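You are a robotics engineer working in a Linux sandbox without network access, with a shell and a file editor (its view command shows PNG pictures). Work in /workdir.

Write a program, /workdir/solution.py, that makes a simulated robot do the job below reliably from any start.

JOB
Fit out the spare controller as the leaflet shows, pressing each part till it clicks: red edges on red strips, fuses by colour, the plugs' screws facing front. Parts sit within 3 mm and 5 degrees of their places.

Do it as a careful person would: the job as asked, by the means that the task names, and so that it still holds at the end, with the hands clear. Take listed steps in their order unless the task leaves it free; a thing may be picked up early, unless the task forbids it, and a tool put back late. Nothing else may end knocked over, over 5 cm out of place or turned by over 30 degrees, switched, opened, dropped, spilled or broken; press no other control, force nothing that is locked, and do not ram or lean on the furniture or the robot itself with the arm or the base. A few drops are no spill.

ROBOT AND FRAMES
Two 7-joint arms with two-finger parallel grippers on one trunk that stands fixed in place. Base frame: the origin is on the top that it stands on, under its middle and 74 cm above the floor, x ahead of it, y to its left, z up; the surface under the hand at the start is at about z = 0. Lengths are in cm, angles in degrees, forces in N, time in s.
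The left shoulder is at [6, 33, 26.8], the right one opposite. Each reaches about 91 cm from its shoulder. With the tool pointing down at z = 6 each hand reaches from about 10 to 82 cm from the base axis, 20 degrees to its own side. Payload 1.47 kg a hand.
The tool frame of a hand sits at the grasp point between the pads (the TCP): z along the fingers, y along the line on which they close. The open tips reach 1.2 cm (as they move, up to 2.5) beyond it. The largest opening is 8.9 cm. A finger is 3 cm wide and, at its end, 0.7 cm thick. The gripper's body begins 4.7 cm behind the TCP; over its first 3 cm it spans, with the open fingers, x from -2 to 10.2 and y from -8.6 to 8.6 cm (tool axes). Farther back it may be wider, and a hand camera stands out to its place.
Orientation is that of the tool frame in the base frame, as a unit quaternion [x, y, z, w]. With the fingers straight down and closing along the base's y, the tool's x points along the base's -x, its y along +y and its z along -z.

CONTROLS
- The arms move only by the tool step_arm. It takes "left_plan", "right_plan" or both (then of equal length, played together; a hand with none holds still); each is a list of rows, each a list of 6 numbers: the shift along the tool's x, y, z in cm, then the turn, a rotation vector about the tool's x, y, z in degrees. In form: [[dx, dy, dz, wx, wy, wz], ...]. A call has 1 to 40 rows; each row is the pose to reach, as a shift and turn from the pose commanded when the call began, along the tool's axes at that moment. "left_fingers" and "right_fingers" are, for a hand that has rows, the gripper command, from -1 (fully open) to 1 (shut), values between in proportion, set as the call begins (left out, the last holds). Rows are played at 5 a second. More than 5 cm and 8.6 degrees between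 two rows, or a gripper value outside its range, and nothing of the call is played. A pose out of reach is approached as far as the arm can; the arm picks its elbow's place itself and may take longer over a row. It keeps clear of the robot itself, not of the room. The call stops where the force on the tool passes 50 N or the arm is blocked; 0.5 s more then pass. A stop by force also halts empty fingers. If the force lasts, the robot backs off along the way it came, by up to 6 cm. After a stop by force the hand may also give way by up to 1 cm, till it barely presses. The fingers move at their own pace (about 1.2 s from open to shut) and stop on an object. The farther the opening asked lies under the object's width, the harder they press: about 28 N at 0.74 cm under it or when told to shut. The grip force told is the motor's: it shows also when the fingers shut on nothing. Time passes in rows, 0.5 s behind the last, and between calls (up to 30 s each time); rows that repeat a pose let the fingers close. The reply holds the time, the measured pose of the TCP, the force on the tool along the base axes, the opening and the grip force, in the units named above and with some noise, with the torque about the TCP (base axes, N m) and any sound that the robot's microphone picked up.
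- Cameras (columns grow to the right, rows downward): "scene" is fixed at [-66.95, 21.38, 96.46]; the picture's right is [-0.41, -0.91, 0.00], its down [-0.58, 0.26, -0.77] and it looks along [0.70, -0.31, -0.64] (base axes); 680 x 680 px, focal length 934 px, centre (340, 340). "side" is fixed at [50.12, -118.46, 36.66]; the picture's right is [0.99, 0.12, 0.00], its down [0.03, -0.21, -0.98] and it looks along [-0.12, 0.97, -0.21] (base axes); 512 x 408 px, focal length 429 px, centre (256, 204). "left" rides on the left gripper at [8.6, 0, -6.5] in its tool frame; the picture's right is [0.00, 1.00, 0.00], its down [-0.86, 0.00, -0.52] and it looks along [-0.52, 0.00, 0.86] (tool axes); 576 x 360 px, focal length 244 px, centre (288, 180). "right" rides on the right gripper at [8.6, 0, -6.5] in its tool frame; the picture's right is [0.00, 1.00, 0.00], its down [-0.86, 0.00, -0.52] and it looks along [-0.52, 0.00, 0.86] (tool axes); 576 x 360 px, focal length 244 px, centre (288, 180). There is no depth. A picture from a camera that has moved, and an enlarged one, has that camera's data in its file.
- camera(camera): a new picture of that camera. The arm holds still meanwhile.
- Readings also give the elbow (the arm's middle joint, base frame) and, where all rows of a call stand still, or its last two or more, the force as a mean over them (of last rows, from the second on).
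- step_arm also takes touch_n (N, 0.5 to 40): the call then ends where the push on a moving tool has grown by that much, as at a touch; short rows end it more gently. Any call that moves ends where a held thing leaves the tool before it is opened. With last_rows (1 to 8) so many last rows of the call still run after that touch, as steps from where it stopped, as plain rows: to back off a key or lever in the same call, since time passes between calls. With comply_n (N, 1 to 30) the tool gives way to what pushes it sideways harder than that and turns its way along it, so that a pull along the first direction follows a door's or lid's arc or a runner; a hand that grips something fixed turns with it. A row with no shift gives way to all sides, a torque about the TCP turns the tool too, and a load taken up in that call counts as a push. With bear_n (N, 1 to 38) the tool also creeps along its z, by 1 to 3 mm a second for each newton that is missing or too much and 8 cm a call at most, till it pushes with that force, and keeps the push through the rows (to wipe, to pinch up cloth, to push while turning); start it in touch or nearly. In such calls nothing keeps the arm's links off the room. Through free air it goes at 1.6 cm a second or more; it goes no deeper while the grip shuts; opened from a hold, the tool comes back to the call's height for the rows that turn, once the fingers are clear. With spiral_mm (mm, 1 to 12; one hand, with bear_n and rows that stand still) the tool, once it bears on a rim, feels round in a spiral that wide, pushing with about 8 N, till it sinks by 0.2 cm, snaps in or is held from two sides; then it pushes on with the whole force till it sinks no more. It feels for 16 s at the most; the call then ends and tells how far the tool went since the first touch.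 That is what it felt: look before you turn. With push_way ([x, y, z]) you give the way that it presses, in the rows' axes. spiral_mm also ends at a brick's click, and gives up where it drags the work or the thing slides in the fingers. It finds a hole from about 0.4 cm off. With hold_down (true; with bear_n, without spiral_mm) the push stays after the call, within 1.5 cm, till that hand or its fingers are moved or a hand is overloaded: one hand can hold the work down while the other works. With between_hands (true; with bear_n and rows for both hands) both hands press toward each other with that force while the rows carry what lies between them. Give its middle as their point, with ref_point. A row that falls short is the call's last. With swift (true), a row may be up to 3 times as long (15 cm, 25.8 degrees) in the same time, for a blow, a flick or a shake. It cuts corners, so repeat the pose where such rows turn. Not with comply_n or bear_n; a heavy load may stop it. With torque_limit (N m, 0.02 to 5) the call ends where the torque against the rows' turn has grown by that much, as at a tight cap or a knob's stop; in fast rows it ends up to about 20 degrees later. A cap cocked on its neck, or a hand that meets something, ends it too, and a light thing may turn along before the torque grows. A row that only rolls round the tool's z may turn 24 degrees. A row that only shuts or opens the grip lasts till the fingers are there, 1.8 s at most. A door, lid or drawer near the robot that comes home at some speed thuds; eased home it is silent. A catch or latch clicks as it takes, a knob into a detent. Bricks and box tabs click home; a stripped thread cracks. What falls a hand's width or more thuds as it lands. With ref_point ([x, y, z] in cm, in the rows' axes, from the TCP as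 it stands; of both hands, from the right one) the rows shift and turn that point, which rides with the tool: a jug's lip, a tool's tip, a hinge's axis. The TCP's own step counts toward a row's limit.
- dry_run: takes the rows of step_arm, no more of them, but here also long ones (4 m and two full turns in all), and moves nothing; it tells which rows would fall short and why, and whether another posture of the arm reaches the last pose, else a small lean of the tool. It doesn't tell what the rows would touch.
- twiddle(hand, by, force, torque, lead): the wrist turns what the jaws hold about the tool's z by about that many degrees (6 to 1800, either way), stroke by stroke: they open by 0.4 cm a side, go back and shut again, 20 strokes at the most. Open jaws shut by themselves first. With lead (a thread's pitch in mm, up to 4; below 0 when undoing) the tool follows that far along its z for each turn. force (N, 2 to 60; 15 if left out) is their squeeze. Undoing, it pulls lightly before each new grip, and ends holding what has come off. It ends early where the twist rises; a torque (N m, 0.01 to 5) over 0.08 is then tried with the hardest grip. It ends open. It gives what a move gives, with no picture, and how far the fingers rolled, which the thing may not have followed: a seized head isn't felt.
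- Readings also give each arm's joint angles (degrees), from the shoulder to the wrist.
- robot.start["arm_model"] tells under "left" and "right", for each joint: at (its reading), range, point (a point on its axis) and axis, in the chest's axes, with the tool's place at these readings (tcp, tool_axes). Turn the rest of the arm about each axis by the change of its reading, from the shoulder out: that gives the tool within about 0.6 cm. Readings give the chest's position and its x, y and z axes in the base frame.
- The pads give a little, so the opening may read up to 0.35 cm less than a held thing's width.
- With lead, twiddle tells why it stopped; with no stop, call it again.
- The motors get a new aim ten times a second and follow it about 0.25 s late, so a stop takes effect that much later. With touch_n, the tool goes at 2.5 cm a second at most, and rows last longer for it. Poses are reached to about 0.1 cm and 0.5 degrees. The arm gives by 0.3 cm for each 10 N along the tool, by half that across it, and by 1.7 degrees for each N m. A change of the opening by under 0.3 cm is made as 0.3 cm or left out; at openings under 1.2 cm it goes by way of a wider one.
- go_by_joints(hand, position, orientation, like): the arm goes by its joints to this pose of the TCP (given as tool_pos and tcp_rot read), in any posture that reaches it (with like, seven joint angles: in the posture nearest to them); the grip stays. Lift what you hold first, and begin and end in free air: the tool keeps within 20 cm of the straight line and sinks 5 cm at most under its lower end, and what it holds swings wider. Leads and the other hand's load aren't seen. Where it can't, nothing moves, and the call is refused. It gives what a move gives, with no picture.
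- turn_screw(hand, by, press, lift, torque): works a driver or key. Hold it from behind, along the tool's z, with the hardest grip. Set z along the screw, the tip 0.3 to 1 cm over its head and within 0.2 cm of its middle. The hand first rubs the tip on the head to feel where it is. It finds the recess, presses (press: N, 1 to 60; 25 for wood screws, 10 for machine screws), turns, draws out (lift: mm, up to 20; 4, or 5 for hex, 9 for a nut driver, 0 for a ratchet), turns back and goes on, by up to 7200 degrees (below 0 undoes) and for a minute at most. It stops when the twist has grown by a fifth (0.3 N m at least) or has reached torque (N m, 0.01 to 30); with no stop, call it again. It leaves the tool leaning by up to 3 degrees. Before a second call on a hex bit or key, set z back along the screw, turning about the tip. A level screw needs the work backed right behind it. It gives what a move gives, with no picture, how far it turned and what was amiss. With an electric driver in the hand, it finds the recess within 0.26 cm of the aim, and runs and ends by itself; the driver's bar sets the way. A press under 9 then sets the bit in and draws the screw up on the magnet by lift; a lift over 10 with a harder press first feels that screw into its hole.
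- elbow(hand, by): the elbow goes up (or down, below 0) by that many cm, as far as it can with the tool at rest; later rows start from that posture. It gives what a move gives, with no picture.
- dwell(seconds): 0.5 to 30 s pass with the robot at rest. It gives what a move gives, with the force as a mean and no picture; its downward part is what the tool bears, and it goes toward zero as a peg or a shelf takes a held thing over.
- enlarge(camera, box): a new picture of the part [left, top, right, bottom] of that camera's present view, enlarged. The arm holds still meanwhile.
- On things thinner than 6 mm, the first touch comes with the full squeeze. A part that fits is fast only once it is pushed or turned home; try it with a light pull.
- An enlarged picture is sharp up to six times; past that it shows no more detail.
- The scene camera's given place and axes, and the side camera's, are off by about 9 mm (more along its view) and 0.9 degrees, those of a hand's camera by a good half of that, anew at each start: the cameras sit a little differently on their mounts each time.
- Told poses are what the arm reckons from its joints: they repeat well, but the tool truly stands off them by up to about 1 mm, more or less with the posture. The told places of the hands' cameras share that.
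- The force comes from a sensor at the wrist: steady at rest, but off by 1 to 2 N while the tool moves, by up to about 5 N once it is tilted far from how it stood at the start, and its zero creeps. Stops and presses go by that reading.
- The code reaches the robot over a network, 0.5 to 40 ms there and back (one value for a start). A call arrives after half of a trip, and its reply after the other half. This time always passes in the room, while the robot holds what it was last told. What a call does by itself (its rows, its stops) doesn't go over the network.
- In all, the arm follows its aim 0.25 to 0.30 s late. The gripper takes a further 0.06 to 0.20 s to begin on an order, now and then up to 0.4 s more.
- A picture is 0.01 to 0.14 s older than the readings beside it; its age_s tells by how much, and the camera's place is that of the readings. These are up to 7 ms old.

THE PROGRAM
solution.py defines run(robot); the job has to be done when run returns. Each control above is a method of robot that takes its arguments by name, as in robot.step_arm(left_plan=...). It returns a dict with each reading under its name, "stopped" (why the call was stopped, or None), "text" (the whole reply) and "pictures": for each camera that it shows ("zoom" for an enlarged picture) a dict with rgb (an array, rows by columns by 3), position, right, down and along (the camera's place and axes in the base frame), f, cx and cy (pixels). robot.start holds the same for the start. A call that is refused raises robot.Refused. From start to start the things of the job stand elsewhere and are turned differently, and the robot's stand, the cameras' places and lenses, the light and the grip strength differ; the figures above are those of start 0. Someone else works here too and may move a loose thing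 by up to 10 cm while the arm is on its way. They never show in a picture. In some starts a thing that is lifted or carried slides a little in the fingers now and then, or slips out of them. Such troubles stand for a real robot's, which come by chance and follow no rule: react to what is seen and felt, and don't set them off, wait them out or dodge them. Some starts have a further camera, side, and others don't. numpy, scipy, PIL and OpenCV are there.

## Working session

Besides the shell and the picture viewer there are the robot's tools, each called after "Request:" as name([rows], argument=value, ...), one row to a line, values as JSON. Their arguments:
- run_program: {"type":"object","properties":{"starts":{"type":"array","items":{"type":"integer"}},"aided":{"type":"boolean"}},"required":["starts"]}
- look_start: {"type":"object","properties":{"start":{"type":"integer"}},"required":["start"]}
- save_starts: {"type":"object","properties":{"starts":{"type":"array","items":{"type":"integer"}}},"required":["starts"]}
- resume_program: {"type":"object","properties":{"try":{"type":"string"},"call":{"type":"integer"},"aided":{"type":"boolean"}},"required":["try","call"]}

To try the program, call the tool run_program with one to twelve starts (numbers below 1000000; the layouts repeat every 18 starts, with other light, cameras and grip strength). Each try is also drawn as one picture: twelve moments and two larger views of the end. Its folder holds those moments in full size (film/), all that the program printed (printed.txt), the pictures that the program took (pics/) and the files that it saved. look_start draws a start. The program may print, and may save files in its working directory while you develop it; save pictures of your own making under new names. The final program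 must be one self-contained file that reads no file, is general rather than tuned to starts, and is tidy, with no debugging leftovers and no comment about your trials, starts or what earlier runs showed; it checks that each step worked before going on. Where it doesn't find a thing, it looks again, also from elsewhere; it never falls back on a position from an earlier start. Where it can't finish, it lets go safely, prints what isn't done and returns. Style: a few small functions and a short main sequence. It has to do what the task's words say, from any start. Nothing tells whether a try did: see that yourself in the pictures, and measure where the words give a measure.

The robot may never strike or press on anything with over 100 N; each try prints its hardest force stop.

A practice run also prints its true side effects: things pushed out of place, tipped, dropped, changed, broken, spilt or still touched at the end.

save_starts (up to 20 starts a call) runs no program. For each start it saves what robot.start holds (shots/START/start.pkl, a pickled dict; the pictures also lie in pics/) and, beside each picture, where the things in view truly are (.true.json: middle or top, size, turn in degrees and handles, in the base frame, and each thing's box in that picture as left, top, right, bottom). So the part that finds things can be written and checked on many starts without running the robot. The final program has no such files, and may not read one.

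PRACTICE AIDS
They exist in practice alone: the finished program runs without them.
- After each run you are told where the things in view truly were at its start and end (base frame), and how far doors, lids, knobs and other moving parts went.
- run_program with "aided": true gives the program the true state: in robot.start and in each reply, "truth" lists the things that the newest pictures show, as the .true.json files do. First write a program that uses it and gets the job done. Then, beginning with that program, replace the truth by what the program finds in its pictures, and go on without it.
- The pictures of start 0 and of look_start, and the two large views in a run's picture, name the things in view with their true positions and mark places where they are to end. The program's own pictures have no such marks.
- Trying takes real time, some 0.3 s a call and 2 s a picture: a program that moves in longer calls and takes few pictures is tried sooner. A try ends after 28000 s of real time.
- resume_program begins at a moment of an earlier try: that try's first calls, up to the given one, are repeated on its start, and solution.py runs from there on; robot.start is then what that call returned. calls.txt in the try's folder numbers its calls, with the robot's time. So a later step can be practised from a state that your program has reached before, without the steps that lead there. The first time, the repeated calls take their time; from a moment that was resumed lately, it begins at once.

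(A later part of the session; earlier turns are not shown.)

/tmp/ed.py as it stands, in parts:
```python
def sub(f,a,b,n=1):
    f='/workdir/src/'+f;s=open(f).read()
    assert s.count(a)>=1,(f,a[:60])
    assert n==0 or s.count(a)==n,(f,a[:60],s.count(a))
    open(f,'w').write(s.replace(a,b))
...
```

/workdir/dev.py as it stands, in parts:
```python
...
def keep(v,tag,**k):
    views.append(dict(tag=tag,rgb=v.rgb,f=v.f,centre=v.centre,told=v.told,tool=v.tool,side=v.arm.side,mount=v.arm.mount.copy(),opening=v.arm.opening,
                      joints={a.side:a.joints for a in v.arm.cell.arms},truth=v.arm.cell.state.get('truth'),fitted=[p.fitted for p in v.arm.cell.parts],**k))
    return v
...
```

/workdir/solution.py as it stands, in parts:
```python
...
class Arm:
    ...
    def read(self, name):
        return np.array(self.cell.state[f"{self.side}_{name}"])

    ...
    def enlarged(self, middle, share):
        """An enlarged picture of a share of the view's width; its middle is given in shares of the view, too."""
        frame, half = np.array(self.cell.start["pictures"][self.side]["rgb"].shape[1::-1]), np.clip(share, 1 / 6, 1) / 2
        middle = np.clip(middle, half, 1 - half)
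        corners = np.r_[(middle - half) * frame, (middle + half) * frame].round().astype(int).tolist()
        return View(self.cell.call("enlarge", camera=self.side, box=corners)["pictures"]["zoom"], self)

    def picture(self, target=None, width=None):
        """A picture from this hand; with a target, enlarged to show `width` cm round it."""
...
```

```bash
cd /workdir && grep -v '# dev$' src/g_finding.py
```

```text
# ---------------------------------------------------------------- finding a part

FAR_LOOKOUTS = [("right", 55, -45), ("left", 50, 15), ("right", 12, -12), ("left", 12, 12), ("right", 15, -62), ("left", 20, 55)]


def landed(view, model, pose, floor):
    """The pose slid along the line of sight till the model rests on what is under it."""
    for _ in range(2):
        points, sight = carry(pose, model.skin(norm(model.size) / 12)), carry(pose, model.middle) - view.pose[:3, 3]
        pose = shift(*sight / sight[2] * np.percentile(floor(points) - points[:, 2], 97)) @ pose
    return pose


def tumbled_guesses(view, model, spot):
    """Likely poses of a model that may lie at any tilt near a spot."""
    turns = [turn("x", np.degrees(np.arccos(up))) @ turn("z", 137.5 * k) for k, up in enumerate(row(60, 2 / 60))]
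    turns += [turn("x", angle) for angle in (0, 90, 180, 270)] + [turn("y", angle) for angle in (90, 270)]
    floor = view.arm.cell.floor(-.05)
    return [landed(view, model, guess, floor) for turned in turns
            for guess in guesses(view, model, shift(0, 0, spot[2] - 1) @ model.lying(turned), spot, 2)]


def recognise(views, part, spot, any_tilt=False):
    """The part's likeliest pose near a spot, as (how much speaks for it, quality from 0 to 1, pose). Fitted parts don't count."""
    model, cell, results = part.model, views[0].arm.cell, [(0, 0, np.eye(4))]
    others = cell.assembly()
    twins = [carry(cell.board @ twin.seats[0], twin.model.middle) for twin in cell.parts if twin.fitted and twin.colour == part.colour]
    if any_tilt:
        tries, spread = tumbled_guesses(views[0], model, spot), [.3, .3, .3, 10, 10, 10]
    else:
        tries, spread = [guess for rest in part.rests for guess in guesses(views[0], model, rest, spot, 4)], [.3, .3, .1, 2, 2, 8]

    def colours(pose):
        return np.sum([resemblance(view, model, pose, others) for view in views], 0)

    tries = sorted(tries, key=lambda guess: -colours(guess)[0])[:24]
    if any_tilt and norm(((cell.board @ part.seats[0])[:3, 3] - spot)[:2]) < 2:      # it may have dropped into its own socket
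        tries += [cell.board @ shift(0, 0, proud * part.depth) @ part.seats[0] @ turn("x", lean) for proud in (.4, .7, 1) for lean in row(3, 10)]
    for guess in tries:
        pose, share = settle(views, model, guess, spread, others, (20, 14, 7, 5, 3, 3)[not any_tilt:])
        alike, area = colours(pose)
        if all(norm((carry(pose, model.middle) - twin)[:2]) > .9 for twin in twins):
            results.append((share ** 2 * alike, share * np.clip(alike / (area + .1) / .3, 0, 1), pose))
    evidence, quality, pose = max(results, key=lambda result: result[0])
    if quality and len(part.seats) == 1 and facing(views, model, pose, others) < 0:
        pose = settle(views, model, pose @ turn("z", 180), spread, others)[0]
    return evidence, quality, pose


def lofty(view):
    """Where a picture shows white things that may be the tall fan bridge: long ones, and those partly out of view."""
    white = view.mask("white")
    _, labels, stats, _ = cv2.connectedComponentsWithStats(cv2.dilate(np.uint8(white), np.ones((5, 5))))
    corners, sizes = stats[:, :2], stats[:, 2:4]
    cut = (corners == 0).any(1) | (corners + sizes == view.size).any(1)
    return white & (cut | (sizes.max(1) * view.pose[2, 3] / view.f > 12))[labels]


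def close_views(overview, part, spot):
    """Enlarged pictures of a spot: from where the overview was taken and, if the hand can get there, from another side."""
    arm, width, first = overview.arm, 1.5 + 1.5 * norm(part.model.size), overview.pose[:3, 2]
    views, screens = [arm.picture(spot, width)], lofty(overview) & (part.colour != "white")

    def drawback(camera):
        sight = spot + np.outer(np.linspace(1, 4, 7), camera[:3, 2] / camera[2, 2])
        return 40 * max(0, camera[:3, 2] @ first - .89) + 5 * arm.cell.screening(camera, spot, .5) + 20 * overview.lookup(screens, sight).mean()

    if any(arm.aim(spot, distance, (52, 60, 44, 32), drawback=drawback) for distance in (24, 34)):
        views.append(arm.picture(spot, width))
    return views


def look_at(cell, spot, distance):
    """Brings one hand's camera over a spot, and returns that arm. It looks aslant, or from further off, where things are in the way."""
    def drawback(camera):
        return 14 * cell.screening(camera, spot, 1.4) * (cell.off_controller(spot) > 3)

    arms = sorted(cell.arms, key=lambda arm: abs(norm(spot - arm.base) - 40) + 10 * cell.setbacks * cell.random.random())
    for (further, lowest), arm in itertools.product(((0, 50), (10, 40)), arms):
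        arm.other.park()
        arm.fingers(FULL_OPENING)
        if arm.aim(spot, distance + further, (85, 75, 62, lowest), drawback=drawback):
            return arm
    return None


def inspect(cell, part, spot):
    """The part's pose and a test for clutter round it, if it lies on the bench at the spot; otherwise None."""
    cell.forget(spot)
    arm = look_at(cell, spot, 24)
    if arm is None:
        return None
    overview = arm.picture(spot, 20 + part.model.size[0])
    note(cell, overview)
    near = [patch for patch in candidates(cell, overview, part.colour) if norm(patch.place - spot) < 2.5]
    if near:
        spot = max(near, key=lambda patch: patch.area).place
    elif vacant(overview, spot) or cell.off_controller(spot) < 0 and part.colour != "white":
        return None
    views = close_views(overview, part, spot)
    rivals = {other.area: other for other in reversed(cell.parts) if other.colour == part.colour and not other.fitted}
    for any_tilt in (False, True)[:1 + (cell.setbacks > 1 and bool(near))]:
        (_, quality, pose), best = max(((recognise(views, rival, spot, any_tilt), rival) for rival in rivals.values()), key=lambda pair: pair[0][0])
        if quality > .42:
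            return (pose, clutter(overview, part, pose)) if best.area == part.area else None
    return None


def take_reference(cell):
    """Pictures the controller from above, so that a part that falls on it can be told from the rest."""
    arm = look_at(cell, cell.board[:3, 3], 27)
    cell.reference = arm and arm.picture(cell.board[:3, 3], 24)


def search_controller(cell, part):
    """The part's pose and a test for clutter round it, if it has come to lie on or against the controller; otherwise None."""
    arm = cell.reference.arm
    arm.fingers(FULL_OPENING)
    if not arm.go(cell.reference.posture):
        return None
    arm.other.travel(cell.reference.other_posture)      # so that its shadow falls as it did
    overview = arm.picture(cell.board[:3, 3], 24)
    changed = overview.changes(cell.reference)
    _, _, stats, middles = cv2.connectedComponentsWithStats(np.uint8(changed))
    spots, areas = overview.ground(middles[1:], 2.2), stats[1:, cv2.CC_STAT_AREA] * (25 / overview.f) ** 2
    strays = [spots[k] for k in np.argsort(-areas) if areas[k] > .7 and cell.off_controller(spots[k]) < 1.5]
    for spot in strays[:2]:
        if arm.go(overview.posture):
            views = close_views(overview, part, spot)
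            views[0].blank(~overview.lookup(ndimage.binary_dilation(changed, iterations=3), views[0].everywhere(2.2)))
            _, quality, pose = recognise(views, part, spot, any_tilt=True)
            if quality > .35 - .01 * cell.setbacks:
                return pose, clutter(overview, part, pose)
    return None


def locate(cell, part):
    """Inspects the sightings of the part's colour, the likeliest first; looks the bench over again when they run out."""
    if part.left_at is not None:
        pose, part.left_at = part.left_at, None
        return pose, lambda points: False
    found = search_controller(cell, part) if cell.setbacks and cell.reference else None
    lookouts, passed = LOOKOUTS + FAR_LOOKOUTS, []
    while not found:
        ranked = sorted(((abs(np.log(area / part.area)) + norm(place - cell.board[:3, 3]) / 60, *place)
                         for colour, place, area in cell.sightings
                         if colour == part.colour and all(norm(place - spot) > 2 for spot in passed)))
        if ranked and ranked[0][0] < (2.2 if len(lookouts) > len(FAR_LOOKOUTS) else 3) and len(passed) < 30:
            passed.append(np.array(ranked[0][1:]))
            found = inspect(cell, part, passed[-1])
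        elif lookouts:
            for view in look_out(cell, *lookouts.pop(0)):
                note(cell, view)
        else:
            raise Trouble(f"the {part.name} is nowhere to be found")
    return found


def clutter(view, part, pose):
    """A test whether any of some points may lie in a thing other than the part, the assembly and the tall things."""
    cell, ground = view.arm.cell, view.everywhere(0)
    known = np.uint8(np.any([model.distance(carry(inv(place), ground)) < 1.2 for model, place in cell.tall], 0))
    pieces = np.vstack([carry(place, model.corners) for model, place in cell.assembly()]).reshape(-1, 8, 3)
    for corners in (carry(pose, part.model.corners), *pieces):
        cv2.fillConvexPoly(known, cv2.convexHull(view.project(corners).astype(np.int32)), 1)
    shade = view.unlike("table") < np.minimum(.9, view.unlike("black") - .3)
    things, white = ~view.bench & ~shade & (cv2.dilate(known, np.ones((9, 9))) == 0), view.mask("white")
    tall = lofty(view) & (carry(pose, part.model.corners)[:, 2].min() < .3)
    heights = (~white, 2.6), (white, 1.3), (tall, 4.4 if cell.setbacks < 2 else 3.8)
    layers = [(ndimage.binary_opening(things & mask, np.ones((3, 3))), height) for mask, height in heights]
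    return lambda points: any((view.lookup(mask, points) & (points[:, 2] < height)).any() for mask, height in layers)
```

```bash
cd /workdir && grep -v '# dev$' src/h_handling.py
```

```text
# ---------------------------------------------------------------- picking, passing and fitting

STILL = [[0] * 6]
RETREAT = 4.5       # how far a hand draws back once it has passed a part on


def tilt(tool):
    return np.degrees(np.arccos(np.clip(-tool[2, 2], -1, 1)))


def backed(tool, height):
    """The tool drawn back along its fingers till it is that much higher."""
    return tool @ shift(0, 0, height / tool[2, 2])


def measure(arm, part, pose, spread, views, at_controller):
    """A part's pose, within `spread` along and about the tool's axes: as the first picture shows it, or against the controller."""
    cell, model, pivot = arm.cell, part.model, arm.pose
    pivot[:3, 3] = carry(pose, model.middle)
    hands = [(finger_model(arm.opening), arm.pose) for arm in cell.arms]

    def about(values):
        return pivot @ twist(values) @ inv(pivot)

    def sights(values):
        slide, *errors = values.reshape(-1, 6)
        listed = []
        for view, error in zip(views, errors):
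            eye = inv(view.pose) @ about(error)
            part, fingers = (model, eye @ about(slide) @ pose), [(m, eye @ about(slide * [0, 1, 0, 0, 0, 0]) @ p) for m, p in hands]
            board, *fitted = [(m, eye @ p) for m, p in cell.assembly()]
            listed.append((view, *part, fingers + [board, *fitted] * at_controller))
            listed += [(view, *board, [part, *fingers, *fitted])] * at_controller
        return listed

    looseness = [[.12] * 3 + [.15] * 3 if at_controller or k else [.01] * 6 for k in range(len(views))]
    values, shares = fit(sights, np.r_[spread, np.ravel(looseness)], (30, 18, 10, 5, 3, 3))
    return about(values[:6]) @ pose if shares[0] > .3 else None


def track(arm, views, at_controller=False):
    """Brings up to date where the held part sits in the fingers."""
    pose = measure(arm, arm.part, arm.pose @ arm.held, [.3, .15, .15, 1.5, 4, 1.5], views, at_controller)
    if pose is None:
        raise Trouble(f"the {arm.part.name} isn't where it should be in the fingers")
    arm.held = inv(arm.pose) @ pose
    if len(arm.part.seats) == 1:
        margin = facing(views, arm.part.model, pose, [(finger_model(hand.opening), hand.pose) for hand in arm.cell.arms] + arm.cell.assembly())
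        if margin < -.15 and at_controller:
            arm.held = arm.held @ turn("z", 180)
            raise Trouble(f"the {arm.part.name} faces the wrong way")


def fitting_ways(arm, part, held):
    """The ways for a hand to stand over the part's seat, as (cost, the tool's pose once the part is in, posture)."""
    goals = [arm.cell.board @ seat @ inv(held) for seat in part.seats]
    ways = arm.options([shift(0, 0, 5.2) @ goal for goal in goals], margin=.8, other=False, opening=3)
    return [(cost, goals[k], q) for cost, k, q in ways[:6] if arm.can_advance(q, goals[k], 4)]


def hands_gap(giver, giver_width, taker, taker_width):
    """The room between the fingers of two hands in these poses; 0 if the grippers' bodies come close."""
    one, two = [(PALM, finger_model(round(width + 1.2, 1), .6)) for width in (giver_width, taker_width)]
    gaps = [[a.distance(carry(inv(giver) @ taker, b.skin(1.5 if b is PALM else .4))).min() for a in one] for b in two]
    return gaps[1][1] * (min(gaps[0] + gaps[1][:1]) > .8)


def taking_grips(giver, part, held, width, gap=.35):
    """The grips by which the other hand can take a part over and fit it, as (cost, grip)."""
    grips = [grip for grip in part.top if hands_gap(inv(held), width, grip.tool @ shift(0, 0, -.25), grip.width) > gap]
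    ways = [(grip, fitting_ways(giver.other, part, inv(grip.tool))) for grip in grips]
    return sorted(((grip.cost + way[0][0], grip) for grip, way in ways if way), key=lambda pair: pair[0])


def low_points(tool, fingers):
    """The low points on a hand that stands at the bench, and on its body as it comes and goes."""
    points = np.vstack([carry(tool, fingers.skin(.35)), *(carry(backed(tool, height), PALM.skin(1.5)) for height in (0, 1.5, 3))])
    return points[points[:, 2] < 7]


def finger_room(cell, tool, width, cluttered):
    """How much wider than the part the fingers have room to be on the bench; 0 if too little."""
    for spare in (1.4, 1, .6):
        low = low_points(tool, finger_model(round(width + spare, 1), spare / 2 - .2))
        touches = (all(shape.distance(carry(inv(pose), low + [0, 0, .16])).min() < .12 for shape in (model.hull, model)) for model, pose in cell.assembly())
        if low[:, 2].min() > -.3 and not cluttered(low) and not any(touches):
            return spare
    return 0


def pinch(model, tips):
    """The middle and width of what fingers close on, with their tips at a pose in the model's frame, and a cost; or None.

    It costs to cover little of the part, to bear on pins, and to close on a width that a small error would change.
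    """
    def between_pads(shape, at_sides, at_tips):
        x, y, z = carry(inv(tips), shape.skin(.15)).T
        return y[(abs(x) < 1.55 + at_sides) & (z < at_tips)]

    surely, maybe = between_pads(model.body, -.25, -.25), between_pads(model, .12, .12)
    if not len(surely) or not 1 < np.ptp(maybe) < min(FULL_OPENING - 2, np.ptp(between_pads(model, -.25, -.1)) + .5):
        return None
    cost = 3 * (1 - len(surely) / len(model.body.skin(.15))) + 3 * (np.ptp(maybe) - np.ptp(surely) > .2)
    return (maybe.max() + maybe.min()) / 2, np.ptp(maybe), cost


def loose_grips(cell, part, pose):
    """Grips that only serve to shift a part, the best first: across any fairly level axis, askew, leaning, off its middle or high up."""
    middle, corners, floor, grips = carry(pose, part.model.middle), carry(pose, part.model.corners), cell.floor(.15), []
    usual = [abs(grip.tool[:3, 1]).argmax() for grip in part.top + part.low]
    slopes = np.degrees(np.arcsin(np.clip(pose[2, :3], -1, 1)))
    for axis, skew, cant, lean in itertools.product(np.flatnonzero(abs(slopes) < 37), row(5, 18), row(3, 15), row(9, 13)):
        level = shift(*middle[:2], 0) @ turn("z", heading(pose[:3, axis]) + 90 + skew)
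        slant = turn("x", cant - slopes[axis]) @ turn("y", lean) @ DOWN
        span = round(min(np.ptp(corners @ (level @ slant)[:3, 1]), FULL_OPENING - 2) + .6, 1)
        fingers = finger_model(span, .1).skin(.35) - [0, 0, tip_length(span)]
        for aside in row(11, .36):
            tips = level @ shift(aside, 0, 0) @ slant
            points = carry(tips, fingers[fingers[:, 2] > -3])
            lowest = (floor(points) - points[:, 2]).max()
            for lift in {max(lowest, height - points[:, 2].min()) for height in (middle[2] - .8, corners[:, 2].max() - .9)}:
                pads = inv(pose) @ shift(0, 0, lift) @ tips
                centre, width, cost = pinch(part.model, pads) or (0, 0, 0)
                cost += tilt(tips) / 25 + abs(cant) / 10 + abs(skew) / 15 + abs(aside) / 3 + (axis not in usual)
                grips += [Grip(pads @ shift(0, centre, -tip_length(width)) @ turn("z", flip), width, cost) for flip in (0, 180) if width]
    return sorted(grips, key=lambda grip: grip.cost + cell.random.random() * cell.setbacks)


def picking_ways(cell, part, pose, cluttered, grips):
    """The ways to pick a part up by one of the grips, as (cost, arm, grip, opening, posture), the best first."""
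    spares = [finger_room(cell, pose @ grip.tool, grip.width, cluttered) for grip in grips]
    roomy = [(grip, grip.width + spare, grip.cost + 2 * (1.4 - spare)) for grip, spare in zip(grips, spares) if spare]
    if not roomy:
        return []
    (grips, openings, costs), ways = zip(*roomy), []
    for arm in cell.arms:
        postures = {}
        for cost, k, q in arm.options([backed(pose @ grip.tool, LIFT) for grip in grips], costs, .8, False, min(openings)):
            if k not in postures and len(postures) < 8 and arm.can_advance(q, pose @ grips[k].tool, openings[k]):
                postures[k] = cost, q
        for k, (cost, q) in postures.items():
            grip, held = grips[k], inv(grips[k].tool)
            onward = fitting_ways(arm, part, held) if grip in part.top else taking_grips(arm, part, held, grip.width) if grip in part.low else [[0]]
            cost += max(0, norm(pose[:3, 3] - arm.base) - 62) / 8
            ways += [(cost + way[0], arm, grip, openings[k], q) for way in onward[:1]]
    return sorted(ways, key=lambda way: way[0])


def grasp(arm, part, pose, grip):
    """From above the grip, checks that the part is still there, goes down, shuts the fingers on it and lifts it."""
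    arm.approach(backed(pose @ grip.tool, 4.5))
    view = arm.picture(carry(pose, part.model.middle), 1.5 + 1.5 * norm(part.model.size))
    others = [(finger_model(arm.opening), arm.pose), *arm.cell.assembly()]
    seen, share = settle([view], part.model, pose, [.2, .2, .03, 1, 1, 3], others, (20, 10, 5, 3, 3))
    if share < .33:
        raise Trouble(f"the {part.name} is no longer where it was")
    corners = carry(seen @ grip.tool, finger_model(grip.width).corners)
    lowest = (corners[:, 2] - np.minimum(arm.cell.floor()(corners), PCB_TOP)).min()
    tool = shift(0, 0, max(0, -lowest)) @ seen @ grip.tool
    loose = grip not in part.top + part.low
    arm.approach(backed(tool, 2.5))
    arm.line_up(backed(tool, 2.5))
    if lowest < .12:
        arm.move(backed(tool, -.35), pace=.25, touch_n=2)
        arm.move(shift(0, 0, .02 if loose else .07) @ arm.target)
    else:
        arm.move(tool, pace=.5, touch_n=4)
    if norm((tool - arm.pose)[:3, 3]) > .4:
        raise Trouble(f"the fingers met something beside the {part.name}")
    leeway = (.35 if arm.cell.off_controller(tool[:3, 3]) < 2 else .75) * grip.width if loose else .3
    arm.fingers(grip.width - leeway - .5)
    if abs(arm.opening - grip.width + .1) > leeway:
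        arm.fingers(grip.width + .7)
        raise Trouble(f"the fingers missed the {part.name}")
    arm.fingers(0)
    held = inv(arm.pose) @ seen
    if loose and not arm.move(backed(arm.target, 1), pace=.4, touch_n=12):
        arm.fingers(grip.width + .7)
        raise Trouble(f"the {part.name} is caught")
    arm.part, arm.held = part, held
    arm.cell.forget(carry(seen, part.model.middle))
    arm.move(backed(tool, LIFT), pace=1.5)


def room_round(cell, places):
    """How far round places the bench lay bare, and no part has been sighted since."""
    room = ndimage.map_coordinates(cell.room, (places - BENCH[0, 0])[:, :2].T, order=0)
    return np.min([room, *(norm((places - sighting.place)[:, :2], axis=1) - 1 for sighting in cell.sightings)], 0)


def crowding(cell, points):
    """A cost for points that are low enough to meet things on the bench; infinite if they come near the assembly."""
    floor = cell.floor(1)(points)
    return np.inf if (points[:, 2] < floor + 1)[floor > 0].any() else 4 * (room_round(cell, points) < 1)[points[:, 2] < 4].any()


def free_places(cell, radius):
    """Places on the bench, handy for both arms, that are free that far round."""
    places = BENCH[::3, ::3].reshape(-1, 3)
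    room = room_round(cell, places)
    room = np.minimum(room, np.min([model.distance(carry(inv(pose), places + [0, 0, 10])) - 5 for model, pose in cell.tall], 0))
    awkward = sum(abs(norm(places - hand.base, axis=1) - 42) ** 2 / 200 for hand in cell.arms) + np.maximum(0, radius + 3 - room)
    awkward += cell.random.random(len(places)) * cell.setbacks / 2
    return [places[k] for k in np.argsort(awkward) if room[k] > radius][:12]


def put_down(arm, former=None):
    """Sets the held part down on a free place: lying as in its former pose, or else as suits the hand."""
    cell, part = arm.cell, arm.part
    rests = part.rests if former is None else [part.model.lying(former)]
    tool = min((rest @ inv(arm.held) for rest in rests), key=tilt)
    fingers, radius = finger_model(round(arm.opening, 1)), norm(part.model.size[:2]) / 2 + 2.5
    tool[2, 3] -= low_points(tool, fingers)[:, 2].min(initial=0)
    for place in free_places(cell, radius):
        goals = [shift(*place) @ turn("z", angle) @ tool for angle in range(0, 360, 30)]
        costs = [crowding(cell, low_points(goal, fingers)) for goal in goals]
        ways = [way for way in arm.options([shift(0, 0, LIFT) @ goal for goal in goals], costs, other=False) if way[0] < np.inf]
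        goal = next((goals[k] for _, k, q in ways[:6] if arm.can_advance(q, goals[k], arm.opening + 1.5) and arm.go(q)), None)
        if goal is None:
            continue
        view = arm.picture()
        disc = place + np.array([p for p in itertools.product(row(9, radius / 4), row(9, radius / 4), [0]) if norm(p) <= radius])
        hand = [(m, inv(view.pose) @ p) for m, p in ((fingers, arm.pose), (part.model.hull, arm.pose @ arm.held))]
        shown = cast(hand, view.rays(view.project(disc)))[0] > 100
        if (view.lookup(~view.bench, disc) & shown).sum() > 4:
            continue
        arm.approach(shift(0, 0, 2) @ goal)
        arm.move(shift(0, 0, -.7) @ goal, pace=.3, touch_n=2.5)
        arm.part = None
        arm.fingers(min(arm.opening + 1.5, FULL_OPENING))
        arm.move(backed(arm.target, LIFT), pace=1.5)
        cell.expect(part, place)
        return
    raise Trouble(f"there is no place to put the {part.name} down")


def take(part, pose, ways):
    """Picks the part up in the first of the ways that a hand can get to. Returns that arm and its grip, or None."""
    for _, arm, grip, opening, posture in ways[:8]:
        arm.fingers(opening)
        if arm.go(posture):
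            grasp(arm, part, pose, grip)
            return arm, grip
    return None, None


def relocate(cell, part, pose, cluttered):
    """Moves a part to a free place. False if no hand can get at it."""
    grips = loose_grips(cell, part, pose)
    batches = (picking_ways(cell, part, pose, cluttered, grips[first:first + 200]) for first in range(0, len(grips), 200))
    for ways in itertools.islice(filter(None, batches), 2):
        arm, _ = take(part, pose, ways)
        if arm:
            put_down(arm, pose)
            return True
    return False


def make_room(cell, part, pose):
    """Moves away a loose part that lies close beside this one, the likeliest and nearest first. False if none can be moved."""
    middle, near, passed = carry(pose, part.model.middle), [], []
    for other, (colour, place, area) in itertools.product(cell.parts, cell.sightings):
        distance = norm((place - middle)[:2])
        gap = distance - norm(other.model.size) / 2
        if not other.fitted and other is not part and colour == other.colour and distance > 1 and gap < 4:
            near.append((abs(np.log(area / other.area)) + gap / 4, other, place))
    for _, other, place in sorted(near, key=lambda entry: entry[0]):
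        if len(passed) < 5 and all(area != other.area or norm(place - spot) > 2 for area, spot in passed):
            passed.append((other.area, place))
            found = inspect(cell, other, place)
            if found and norm(carry(found[0], other.model.middle) - middle) > 1 and relocate(cell, other, *found):
                cell.expect(part, middle)
                return True
    return False


def pick(cell, part):
    """Picks the part up so that it can be fitted; if it lies badly for that, moves it to a better place first."""
    for _ in range(4):
        pose, cluttered = locate(cell, part)
        grips = [grip for grip in part.top + part.low if tilt(pose @ grip.tool) < 33]
        arm, grip = take(part, pose, picking_ways(cell, part, pose, cluttered, grips))
        if arm:
            return arm if grip in part.top else hand_over(arm)
        if not relocate(cell, part, pose, cluttered) and not make_room(cell, part, pose):
            break
    raise Trouble(f"no hand can get at the {part.name}")


def meetings(giver, grip):
    """Postures in which the hands can pass the held part, as (cost, giver's posture, taker's posture), the best first."""
    cell, taker, rng = giver.cell, giver.other, np.random.default_rng(0)
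    poses = np.tile(np.eye(4), (6000, 1, 1))
    poses[:, :3, :3] = Rotation.from_quat(rng.normal(size=(6000, 4))).as_matrix()
    poses[:, :3, 3] = rng.uniform((18, -22, 10), (42, 22, 16), (6000, 3))
    costs = np.maximum(0, 16 - norm(poses[:, :2, 3] - cell.board[:2, 3], axis=1)) / 8 + poses[:, 2, 3] / 10
    tools = poses @ inv(giver.held), poses @ grip.tool @ shift(0, 0, -3.5)
    for arm, tool in zip((giver, taker), tools):
        easy = tool[:, :3, 3] - arm.base - [0, 0, 45]
        costs += 3 * (1 - (tool[:, :3, 2] * easy).sum(1) / norm(easy, axis=1))
    found = []
    for chosen in np.argsort(costs)[:160].reshape(4, -1):
        ways = [(cost + max(0, q[3] - 152) / 15, k, q) for cost, k, q in giver.options(tools[0][chosen], costs[chosen], 2, other=False)]
        for cost, k, q in sorted(ways, key=lambda way: way[0]):
            if len(found) < 4 and all(chosen[k] != way[3] for way in found) and giver.can_advance(q, tools[0][chosen[k]] @ shift(0, 0, -RETREAT), 4):
                found += [(cost + extra, q, p, chosen[k]) for extra, _, p in taker.options([tools[1][chosen[k]]], other=q, opening=grip.width + 1.2)[:1]
                          if taker.can_advance(p, poses[chosen[k]] @ grip.tool, 4)]
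        if found:
            break
    return sorted(found, key=lambda way: way[0])


def hand_over(giver):
    """Passes the held part to the other hand, which takes it by its top; returns that arm."""
    taker, part, width = giver.other, giver.part, giver.opening
    for _, grip in taking_grips(giver, part, giver.held, width) or taking_grips(giver, part, giver.held, width, .2):
        taker.fingers(grip.width + 1.2)
        if any(giver.go(q) and taker.travel(p) for _, q, p, _ in meetings(giver, grip)):
            break
    else:
        raise Trouble(f"the hands find no way to pass the {part.name}")
    middle = carry(giver.pose @ giver.held, part.model.middle)
    track(giver, [arm.picture(middle, 2.5 + norm(part.model.size)) for arm in (taker, giver)])
    shallower = [grip.tool @ shift(0, 0, -back) for back in (0, .1, .2, .3, .4)]
    tool = next((tool for tool in shallower if hands_gap(inv(giver.held), width, tool, grip.width) > .18), None)
    if tool is None:
        raise Trouble(f"too little of the {part.name} stands out of the fingers")
    pose = giver.pose @ giver.held
    taker.approach(pose @ tool @ shift(0, 0, -1.6))
    taker.move(pose @ tool, pace=.4, touch_n=3)
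    if norm((pose @ tool - taker.pose)[:3, 3]) > .25:
        raise Trouble("the hands met")
    held = inv(taker.pose) @ pose
    taker.fingers(0)
    if abs(taker.opening - grip.width + .1) > .3:
        raise Trouble(f"the other hand missed the {part.name}")
    taker.part, taker.held, giver.part = part, held, None
    giver.fingers(width + 1.2)
    giver.move(giver.target @ shift(0, 0, -RETREAT), pace=1.5)
    return taker
```

```bash
cd /workdir && grep -n -A3 "views = \[arm.picture()\]" src/f_survey.py; python3 - <<'E'
import ast,re,collections
src=open('solution.py').read()
t=ast.parse(src)
names=collections.Counter(re.findall(r'[A-Za-z_]\w*',src))
for n in ast.walk(t):
    if isinstance(n,(ast.FunctionDef,ast.ClassDef)) and names[n.name]<2: print('unused def',n.name)
    if isinstance(n,ast.FunctionDef):
        st={x.id for x in ast.walk(n) if isinstance(x,ast.Name) and isinstance(x.ctx,ast.Store)}|{a.arg for a in n.args.args}
        ld={x.id for x in ast.walk(n) if isinstance(x,ast.Name) and isinstance(x.ctx,ast.Load)}
        if st-ld-{'_','self'}: print(n.name,'unused',st-ld-{'_','self'})
    if isinstance(n,ast.Attribute) and isinstance(n.ctx,ast.Store) and len(re.findall(r'\.'+n.attr+r'\b',src))<2: print('attr',n.attr)
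for n in t.body:
    if isinstance(n,ast.Assign):
        for x in ast.walk(n.targets[0]):
            if isinstance(x,ast.Name) and names[x.id]<2: print('unused const',x.id)
    if isinstance(n,(ast.Import,ast.ImportFrom)):
        for a in n.names:
            if names[a.asname or a.name]<2: print('unused import',a.name)
print(re.findall(r'.*(?:dev\b|open\(|truth|pickle|start \d|trial).*',src))
print(max(len(l) for l in src.splitlines()))
E
```

```text
73:    views = [arm.picture()] + [arm.enlarged(middle, .55) for middle in itertools.product((0, 1), repeat=2)]
74-    [dev.keep(view, 'survey') for view in views]  # dev
75-    return views
76-
[]
156
```

```bash
cd /workdir && python3 - <<'E'
import sys;sys.path.insert(0,'/workdir')
from ed import *
sub('f_survey.py','''    views = [arm.picture()] + [arm.enlarged(middle, .55) for middle in itertools.product((0, 1), repeat=2)]
    [dev.keep(view, 'survey') for view in views]  # dev
    return views
''','''    return [arm.picture()] + [arm.enlarged(middle, .55) for middle in itertools.product((0, 1), repeat=2)]
''')
sub('h_handling.py','picking, passing and fitting','picking and passing')
E
python3 build.py final && rm -rf /tmp/src_069 && cp -r src /tmp/src_069 && cp solution.py /tmp/final_069.py && md5sum solution.py && tail -42 solution.py
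```

```text
1752 lines
7dd39377f20a50659ab331a9f1814767  solution.py


def install(cell, part):
    fit_part(pick(cell, part))


def persist(step, cell, part):
    """Does a step with a part; starts it over after a mishap."""
    for cell.setbacks in range(15):
        try:
            if cell.setbacks:
                clear_hands(cell)
            else:
                take_reference(cell)
            return step(cell, part)
        except (Trouble, cell.robot.Refused) as trouble:
            print(f"{part.name}: {trouble}")
    raise Trouble(f"the {part.name} could not be handled")


def leave(cell):
    """Sets down what the hands still hold, and takes them clear of the work."""
    for cell.setbacks in range(4):
        try:
            clear_hands(cell)
            for arm in cell.arms:
                arm.park()
            return
        except Trouble as trouble:
            print(f"While leaving: {trouble}")


def run(robot):
    cell = Cell(robot)
    try:
        survey(cell)
        persist(uncover, cell, next(part for part in cell.parts if part.name == "fan bridge"))
        for part in cell.parts:
            persist(install, cell, part)
    except Trouble as trouble:
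        print(f"Stopped: {trouble}. Not fitted:", ", ".join(part.name for part in cell.parts if not part.fitted))
    leave(cell)
```

Request:
run_program(starts=[101,102,103,104,105,106])

```text
start 101: the program ran to its end; ended at 1822 s after 1040 calls; force stops 0; side effects: none; picture: runs/069_start101/film.png
truly, at the start (base frame, cm): stepper driver middle [36.4, 21.5, 0.7], turned -20.0 degrees; stepper driver middle [40.5, -7.9, 0.7], turned -163.0 degrees; stepper driver middle [42.5, -19.1, 0.7], turned 3.0 degrees; stepper driver middle [16.8, -12.5, 0.7], turned -120.0 degrees; stepper driver middle [36.3, -28.3, 0.7], turned 9.0 degrees; processor board middle [18.3, 11.9, 0.7], turned -106.0 degrees; relay middle [33.9, 26.7, 0.9], turned -144.0 degrees; red fuse middle [37.2, -38.9, 0.2], turned -160.0 degrees; yellow fuse middle [26.9, -34.9, 0.2], turned -166.0 degrees; small terminal plug middle [19.4, -26.3, 1.1], turned -109.0 degrees; medium terminal plug middle [28.6, -28.2, 0.7], turned 12.0 degrees; large terminal plug middle [38.3, -18.8, 1.1], turned -90.0 degrees; fan bridge middle [46.8, -47.1, 2.2], turned -9.0 degrees; fan middle [12.9, -22.8, 0.8], turned -19.0 degrees; controller leaflet middle [57.8, -11.8, 13.3], turned -88.0 degrees; fuse holder middle [30.5, -44.5, 0.6], turned -90.0 degrees
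truly, at the end (base frame, cm): stepper driver middle [29.3, -18.6, 2.7], turned -90.0 degrees; stepper driver middle [29.3, -10.2, 2.6], turned -90.0 degrees; stepper driver middle [29.3, -15.8, 2.6], turned -90.0 degrees; stepper driver middle [29.3, -7.4, 2.7], turned -90.0 degrees; stepper driver middle [29.3, -13.0, 2.6], turned -90.0 degrees; processor board middle [24.5, -7.5, 2.1], turned -89.0 degrees; relay middle [24.5, -13.8, 3.0], turned -91.0 degrees; red fuse middle [24.5, -17.6, 2.4], turned 89.0 degrees; yellow fuse middle [24.5, -20.4, 2.4], turned 90.0 degrees; small terminal plug middle [33.5, -7.4, 2.4], turned -91.0 degrees; medium terminal plug middle [33.5, -12.2, 2.4], turned -91.0 degrees; large terminal plug middle [33.5, -18.0, 2.4], turned -91.0 degrees; fan bridge middle [29.3, -13.0, 3.4], turned 90.0 degrees; fan middle [29.3, -13.0, 5.8], turned 0.0 degrees; whale rib middle [19.5, 46.7, 5.1], turned 0.0 degrees; fuse holder middle [30.5, -44.5, 0.6], turned -90.0 degrees

start 102: the program ran to its end; ended at 1679 s after 957 calls; force stops 0; side effects: none; picture: runs/069_start102/film.png
truly, at the start (base frame, cm): stepper driver middle [20.4, 8.7, 0.7], turned -162.0 degrees; stepper driver middle [26.0, 11.6, 0.7], turned 45.0 degrees; stepper driver middle [16.7, -20.0, 0.7], turned -112.0 degrees; stepper driver middle [16.6, -11.3, 0.7], turned 132.0 degrees; stepper driver middle [32.5, 9.5, 0.7], turned -79.0 degrees; processor board middle [36.0, -4.8, 0.7], turned -113.0 degrees; relay middle [39.4, -11.9, 0.9], turned 66.0 degrees; red fuse middle [50.4, -43.8, 1.4], turned -37.0 degrees; yellow fuse middle [38.4, -35.2, 0.2], turned -97.0 degrees; small terminal plug middle [53.7, -35.2,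 0.7], turned -112.0 degrees; medium terminal plug middle [40.3, -39.2, 1.1], turned -29.0 degrees; large terminal plug middle [50.4, -28.9, 1.1], turned -45.0 degrees; fan bridge middle [54.0, -24.3, 2.2], turned -37.0 degrees; fan middle [59.9, -41.7, 0.8], turned 142.0 degrees; controller leaflet middle [57.1, -3.5, 13.3], turned -49.0 degrees; fuse holder middle [48.8, -42.6, 0.6], turned -37.0 degrees
truly, at the end (base frame, cm): stepper driver middle [37.4, -24.2, 2.7], turned -45.0 degrees; stepper driver middle [35.4, -22.2, 2.6], turned -45.0 degrees; stepper driver middle [31.5, -18.3, 2.6], turned -45.0 degrees; stepper driver middle [29.5, -16.3, 2.6], turned -44.0 degrees; stepper driver middle [33.5, -20.3, 2.6], turned -45.0 degrees; processor board middle [26.2, -19.8, 2.1], turned -45.0 degrees; relay middle [30.6, -24.3, 3.0], turned -46.0 degrees; red fuse middle [33.3, -26.9, 2.4], turned -44.0 degrees; yellow fuse middle [35.3, -28.9, 2.4], turned 135.0 degrees; small terminal plug middle [32.5, -13.4, 2.4], turned -45.0 degrees; medium terminal plug middle [35.9, -16.7, 2.4], turned -45.0 degrees; large terminal plug middle [40.0, -20.8, 2.4], turned -45.0 degrees; fan bridge middle [33.5, -20.3, 3.4], turned -45.0 degrees; fan middle [33.5, -20.3, 5.8], turned 135.0 degrees
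processor board: the processor board is no longer where it was

start 103: the program ran to its end; ended at 2412 s after 1444 calls; force stops 0; side effects: none; picture: runs/069_start103/film.png
truly, at the start (base frame, cm): stepper driver middle [46.6, -3.0, 0.7], turned -169.0 degrees; stepper driver middle [13.4, -14.2, 0.7], turned 20.0 degrees; stepper driver middle [32.3, 5.8, 0.7], turned 102.0 degrees; stepper driver middle [36.6, 15.9, 0.7], turned -102.0 degrees; stepper driver middle [38.8, 0.6, 0.7], turned -127.0 degrees; processor board middle [42.0, 22.3, 0.7], turned 110.0 degrees; relay middle [26.2, -1.9, 0.9], turned -104.0 degrees; red fuse middle [24.4, -54.9, 0.2], turned -56.0 degrees; yellow fuse middle [32.6, -42.8, 1.4], turned -86.0 degrees; small terminal plug middle [23.1, -32.3, 1.1], turned -116.0 degrees; medium terminal plug middle [20.3, -27.1, 1.1], turned -102.0 degrees; large terminal plug middle [43.0, -23.9, 1.1], turned -72.0 degrees; fan bridge middle [42.4, -38.5, 2.2], turned -101.0 degrees; fan middle [38.2, -56.8, 0.8], turned 176.0 degrees; spacer middle [23.8, -69.5, 0.5], turned -90.0 degrees; spacer middle [28.8, -68.9, 0.5], turned -90.0 degrees
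truly, at the end (base frame, cm): stepper driver middle [29.3, -18.6, 2.6], turned -90.0 degrees; stepper driver middle [29.3, -7.4, 2.6], turned -90.0 degrees; stepper driver middle [29.3, -10.2, 2.6], turned -90.0 degrees; stepper driver middle [29.3, -15.8, 2.6], turned -90.0 degrees; stepper driver middle [29.3, -13.0, 2.6], turned -89.0 degrees; processor board middle [24.5, -7.6, 2.1], turned -90.0 degrees; relay middle [24.5, -13.8, 3.0], turned -90.0 degrees; red fuse middle [24.5, -17.6, 2.4], turned 91.0 degrees; yellow fuse middle [24.5, -20.4, 2.4], turned 90.0 degrees; small terminal plug middle [33.5, -7.4, 2.4], turned -90.0 degrees; medium terminal plug middle [33.5, -12.2, 2.4], turned -90.0 degrees; large terminal plug middle [33.5, -18.0, 2.4], turned -90.0 degrees; fan bridge middle [29.3, -13.0, 3.4], turned -90.0 degrees; fan middle [29.3, -13.0, 5.8], turned 180.0 degrees; whale rib middle [19.5, 46.7, 5.1], turned 0.0 degrees; fuse holder middle [32.7, -44.8, 0.6], turned -86.0 degrees
stepper driver 2: the stepper driver 2 slipped out of the fingers
stepper driver 5: the stepper driver 5 slipped out of the fingers
fan: the fan is nowhere to be found
fan: the fan is nowhere to be found

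start 104: the program ran to its end; ended at 1892 s after 1073 calls; force stops 0; side effects: none; picture: runs/069_start104/film.png
truly, at the start (base frame, cm): stepper driver middle [36.7, -1.1, 0.7], turned 48.0 degrees; stepper driver middle [20.2, 18.8, 0.7], turned -172.0 degrees; stepper driver middle [9.5, -3.5, 0.7], turned 39.0 degrees; stepper driver middle [45.0, -11.5, 0.7], turned 94.0 degrees; stepper driver middle [25.1, 3.1, 0.7], turned -125.0 degrees; processor board middle [15.3, 10.3, 0.7], turned -111.0 degrees; relay middle [26.5, 28.4, 0.9], turned -19.0 degrees; red fuse middle [42.2, -40.0, 0.2], turned 172.0 degrees; yellow fuse middle [42.1, -22.7, 0.2], turned -92.0 degrees; small terminal plug middle [19.6, -24.3, 1.1], turned -32.0 degrees; medium terminal plug middle [34.8, -18.9, 1.1], turned -19.0 degrees; large terminal plug middle [41.1, -14.6, 1.1], turned -11.0 degrees; fan bridge middle [55.5, -25.7, 2.2], turned 113.0 degrees; fan middle [29.8, -36.4, 0.8], turned 62.0 degrees; controller leaflet middle [48.9, 7.3, 13.3], turned -40.0 degrees; fuse holder middle [46.0, -31.1, 0.6], turned -45.0 degrees
truly, at the end (base frame, cm): stepper driver middle [22.8, -9.7, 2.6], turned -45.0 degrees; stepper driver middle [24.8, -11.6, 2.7], turned -45.0 degrees; stepper driver middle [18.9, -5.7, 2.6], turned -45.0 degrees; stepper driver middle [26.8, -13.6, 2.6], turned -45.0 degrees; stepper driver middle [20.9, -7.7, 2.6], turned -45.0 degrees; processor board middle [15.6, -9.2, 2.1], turned -45.0 degrees; relay middle [20.0, -13.6, 3.1], turned -45.0 degrees; red fuse middle [22.7, -16.3, 2.4], turned -45.0 degrees; yellow fuse middle [24.7, -18.3, 2.4], turned 135.0 degrees; small terminal plug middle [21.9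, -2.7, 2.4], turned -45.0 degrees; medium terminal plug middle [25.2, -6.1, 2.4], turned -45.0 degrees; large terminal plug middle [29.3, -10.2, 2.4], turned -45.0 degrees; fan bridge middle [22.8, -9.7, 3.4], turned 135.0 degrees; fan middle [22.8, -9.7, 5.8], turned 135.0 degrees; controller leaflet middle [48.9, 7.3, 13.3], turned -40.0 degrees; fuse holder middle [46.0, -31.1, 0.6], turned -45.0 degrees
stepper driver 1: the fingers missed the stepper driver 1

start 105: the program ran to its end; ended at 2134 s after 1183 calls; force stops 0; side effects: none; picture: runs/069_start105/film.png
truly, at the start (base frame, cm): stepper driver middle [6.3, 8.2, 0.7], turned 130.0 degrees; stepper driver middle [25.9, 25.2, 0.7], turned 23.0 degrees; stepper driver middle [27.4, 6.8, 0.7], turned 36.0 degrees; stepper driver middle [29.9, 0.8, 0.7], turned 53.0 degrees; stepper driver middle [28.1, 17.5, 0.7], turned -69.0 degrees; processor board middle [28.3, 40.5, 0.7], turned -94.0 degrees; relay middle [38.2, 41.0, 0.9], turned 64.0 degrees; red fuse middle [20.8, -23.6, 0.2], turned -100.0 degrees; yellow fuse middle [21.2, -27.2, 1.4], turned -91.0 degrees; small terminal plug middle [10.1, -12.5, 1.1], turned -65.0 degrees; medium terminal plug middle [29.6, -5.1, 1.1], turned -107.0 degrees; large terminal plug middle [31.8, -9.8, 1.1], turned -102.0 degrees; fan bridge middle [33.0, -26.9, 2.2], turned -20.0 degrees; fan middle [15.2, -26.0, 0.8], turned -171.0 degrees; controller leaflet middle [50.5, 9.6, 13.3], turned -89.0 degrees; fuse holder middle [21.2, -29.2, 0.6], turned -91.0 degrees
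truly, at the end (base frame, cm): stepper driver middle [19.3, 4.2, 2.6], turned -90.0 degrees; stepper driver middle [19.3, 1.4, 2.6], turned -90.0 degrees; stepper driver middle [19.3, 7.0, 2.6], turned -89.0 degrees; stepper driver middle [19.3, 12.6, 2.6], turned -90.0 degrees; stepper driver middle [19.3, 9.8, 2.6], turned -90.0 degrees; processor board middle [14.5, 12.4, 2.1], turned -91.0 degrees; relay middle [14.5, 6.2, 3.0], turned 91.0 degrees; red fuse middle [14.5, 2.4, 2.4], turned -90.0 degrees; yellow fuse middle [14.5, -0.4, 2.4], turned -90.0 degrees; small terminal plug middle [23.5, 12.6, 2.4], turned -90.0 degrees; medium terminal plug middle [23.5, 7.8, 2.4], turned -90.0 degrees; large terminal plug middle [23.5, 2.0, 2.4], turned -90.0 degrees; fan bridge middle [19.3, 7.0, 3.4], turned -90.0 degrees; fan middle [19.3, 7.0, 5.8], turned 180.0 degrees; fuse holder middle [21.2, -29.2, 0.6], turned -90.0 degrees; controller leaflet middle [50.5, 9.6, 13.3], turned -89.0 degrees
stepper driver 4: no hand can get at the stepper driver 4
stepper driver 5: the stepper driver 5 slipped out of the fingers

start 106: the program ran to its end; ended at 1858 s after 1039 calls; force stops 0; side effects: none; picture: runs/069_start106/film.png
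truly, at the start (base frame, cm): stepper driver middle [42.0, -7.8, 0.7], turned -56.0 degrees; stepper driver middle [42.6, 11.5, 0.7], turned -62.0 degrees; stepper driver middle [17.7, 3.7, 0.7], turned 110.0 degrees; stepper driver middle [35.6, 3.9, 0.7], turned 125.0 degrees; stepper driver middle [40.7, -12.7, 0.7], turned 43.0 degrees; processor board middle [49.2, 10.3, 0.7], turned 156.0 degrees; relay middle [31.9, 9.6, 0.9], turned -159.0 degrees; red fuse middle [30.0, -52.3, 0.2], turned 153.0 degrees; yellow fuse middle [21.0, -40.5, 1.4], turned -57.0 degrees; small terminal plug middle [29.7, -37.8, 1.1], turned -61.0 degrees; medium terminal plug middle [18.7, -17.3, 1.1], turned -69.0 degrees; large terminal plug middle [33.5, -29.1, 0.7], turned 91.0 degrees; fan bridge middle [41.6, -31.7, 2.2], turned -102.0 degrees; fan middle [38.3, -55.3, 0.8], turned -67.0 degrees; controller leaflet middle [59.0, -17.4, 13.3], turned -84.0 degrees; spacer middle [23.8, -69.5, 0.5], turned -90.0 degrees
truly, at the end (base frame, cm): stepper driver middle [29.3, -7.4, 2.6], turned -90.0 degrees; stepper driver middle [29.3, -18.6, 2.6], turned -90.0 degrees; stepper driver middle [29.3, -15.8, 2.6], turned -90.0 degrees; stepper driver middle [29.3, -13.0, 2.6], turned -90.0 degrees; stepper driver middle [29.3, -10.2, 2.6], turned -90.0 degrees; processor board middle [24.5, -7.6, 2.1], turned -90.0 degrees; relay middle [24.5, -13.8, 3.0], turned 90.0 degrees; red fuse middle [24.5, -17.6, 2.4], turned 90.0 degrees; yellow fuse middle [24.5, -20.4, 2.4], turned 90.0 degrees; small terminal plug middle [33.5, -7.4, 2.4], turned -90.0 degrees; medium terminal plug middle [33.5, -12.2, 2.4], turned -91.0 degrees; large terminal plug middle [33.5, -18.0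, 2.4], turned -90.0 degrees; fan bridge middle [29.3, -13.0, 3.4], turned -90.0 degrees; fan middle [29.3, -13.0, 5.8], turned 0.0 degrees; whale rib middle [19.5, 46.7, 5.1], turned 0.0 degrees; fuse holder middle [22.1, -42.1, 0.6], turned -57.0 degrees
3-pole plug: the 3-pole plug is no longer where it was
```

```bash
cd /workdir && md5sum solution.py && ls runs/069_start103 && cat runs/069_start103/printed.txt && ls runs/069_start103/film && ls runs/069_start103/pics | wc -l && tail -230 runs/069_start103/calls.txt | awk '{printf "%s:%s:%s ", $1,$2,substr($4,1,3)}'
```

```text
7dd39377f20a50659ab331a9f1814767  solution.py
calls.txt
film
film.png
pics
printed.txt
solution.py
stepper driver 2: the stepper driver 2 slipped out of the fingers
stepper driver 5: the stepper driver 5 slipped out of the fingers
fan: the fan is nowhere to be found
fan: the fan is nowhere to be found
00_0s.png
01_56s.png
02_117s.png
03_219s.png
04_341s.png
05_525s.png
06_792s.png
07_992s.png
08_1225s.png
09_1621s.png
10_1998s.png
11_2412s.png
946
1215:2114.4:go_ 1216:2116.6:go_ 1217:2116.7:enl 1218:2116.8:enl 1219:2119.3:go_ 1220:2119.4:enl 1221:2126.7:go_ 1222:2128.0:go_ 1223:2128.8:ste 1224:2131.4:go_ 1225:2131.4:enl 1226:2131.5:enl 1227:2134.2:go_ 1228:2134.2:enl 1229:2142.3:go_ 1230:2143.8:go_ 1231:2144.5:ste 1232:2146.4:go_ 1233:2146.5:enl 1234:2146.6:enl 1235:2150.6:go_ 1236:2150.6:enl 1237:2157.0:ste 1238:2160.0:go_ 1239:2160.1:enl 1240:2160.2:enl 1241:2162.3:go_ 1242:2162.3:enl 1243:2169.7:go_ 1244:2170.4:ste 1245:2172.5:go_ 1246:2174.8:go_ 1247:2174.9:enl 1248:2174.9:enl 1249:2177.2:go_ 1250:2179.8:go_ 1251:2179.9:enl 1252:2188.2:go_ 1253:2189.9:go_ 1254:2191.4:go_ 1255:2191.5:cam 1256:2191.5:enl 1257:2191.6:enl 1258:2191.7:enl 1259:2191.7:enl 1260:2193.1:go_ 1261:2194.6:ste 1262:2196.3:go_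 1263:2198.5:go_ 1264:2198.5:enl 1265:2201.4:go_ 1266:2201.4:cam 1267:2201.5:enl 1268:2201.6:enl 1269:2201.6:enl 1270:2201.7:enl 1271:2203.6:go_ 1272:2205.2:go_ 1273:2205.2:cam 1274:2205.3:enl 1275:2205.3:enl 1276:2205.4:enl 1277:2205.4:enl 1278:2207.0:go_ 1279:2208.9:go_ 1280:2208.9:cam 1281:2209.0:enl 1282:2209.1:enl 1283:2209.1:enl 1284:2209.2:enl 1285:2210.9:go_ 1286:2212.3:go_ 1287:2212.4:cam 1288:2212.4:enl 1289:2212.5:enl 1290:2212.5:enl 1291:2212.6:enl 1292:2214.0:go_ 1293:2216.6:go_ 1294:2216.6:cam 1295:2216.7:enl 1296:2216.7:enl 1297:2216.8:enl 1298:2216.8:enl 1299:2217.7:ste 1300:2219.8:go_ 1301:2221.4:go_ 1302:2222.9:go_ 1303:2222.9:enl 1304:2223.0:enl 1305:2227.1:go_ 1306:2227.1:enl 1307:2233.7:ste 1308:2237.8:go_ 1309:2237.8:enl 1310:2237.9:enl 1311:2241.8:go_ 1312:2241.9:enl 1313:2249.2:go_ 1314:2250.5:go_ 1315:2251.3:ste 1316:2252.9:go_ 1317:2254.1:go_ 1318:2254.2:enl 1319:2254.2:enl 1320:2256.1:go_ 1321:2256.2:enl 1322:2264.7:go_ 1323:2265.4:ste 1324:2267.6:go_ 1325:2269.3:go_ 1326:2269.3:enl 1327:2269.4:enl 1328:2271.4:go_ 1329:2271.5:enl 1330:2278.5:go_ 1331:2279.9:go_ 1332:2281.5:go_ 1333:2281.6:cam 1334:2281.6:enl 1335:2281.7:enl 1336:2281.7:enl 1337:2281.8:enl 1338:2283.4:go_ 1339:2285.9:go_ 1340:2285.9:cam 1341:2286.0:enl 1342:2286.0:enl 1343:2286.1:enl 1344:2286.1:enl 1345:2287.8:go_ 1346:2290.1:go_ 1347:2290.1:cam 1348:2290.2:enl 1349:2290.2:enl 1350:2290.3:enl 1351:2290.3:enl 1352:2292.5:go_ 1353:2294.8:go_ 1354:2294.8:cam 1355:2294.9:enl 1356:2294.9:enl 1357:2295.0:enl 1358:2295.1:enl 1359:2296.7:go_ 1360:2298.3:go_ 1361:2299.7:go_ 1362:2299.7:cam 1363:2299.8:enl 1364:2299.8:enl 1365:2299.9:enl 1366:2299.9:enl 1367:2302.0:go_ 1368:2304.8:go_ 1369:2304.8:cam 1370:2304.9:enl 1371:2304.9:enl 1372:2305.0:enl 1373:2305.1:enl 1374:2305.9:ste 1375:2306.7:ste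 1376:2307.5:ste 1377:2309.8:go_ 1378:2314.7:go_ 1379:2318.3:go_ 1380:2318.4:enl 1381:2319.3:go_ 1382:2320.0:ste 1383:2322.0:go_ 1384:2323.4:go_ 1385:2323.5:enl 1386:2323.5:enl 1387:2326.2:go_ 1388:2326.2:enl 1389:2333.6:ste 1390:2336.1:go_ 1391:2337.8:ste 1392:2337.9:enl 1393:2339.5:ste 1394:2340.5:ste 1395:2341.5:ste 1396:2342.4:ste 1397:2343.4:ste 1398:2344.4:ste 1399:2346.3:ste 1400:2348.2:ste 1401:2349.0:ste 1402:2350.8:ste 1403:2352.3:go_ 1404:2353.8:go_ 1405:2353.8:enl 1406:2355.9:ste 1407:2356.6:ste 1408:2358.7:go_ 1409:2359.7:ste 1410:2359.7:enl 1411:2359.7:enl 1412:2363.4:ste 1413:2363.5:enl 1414:2363.5:enl 1415:2367.3:ste 1416:2368.2:ste 1417:2369.2:ste 1418:2370.2:ste 1419:2371.1:ste 1420:2373.1:ste 1421:2375.1:ste 1422:2377.0:ste 1423:2379.0:ste 1424:2381.0:ste 1425:2382.1:ste 1426:2383.7:ste 1427:2383.7:enl 1428:2383.8:enl 1429:2388.3:ste 1430:2389.5:ste 1431:2390.5:ste 1432:2392.8:ste 1433:2394.8:ste 1434:2396.7:ste 1435:2398.7:ste 1436:2400.7:ste 1437:2402.2:ste 1438:2403.8:ste 1439:2403.8:enl 1440:2403.9:enl 1441:2407.4:ste 1442:2408.6:ste 1443:2410.5:go_ 1444:2412.4:go_ 
```

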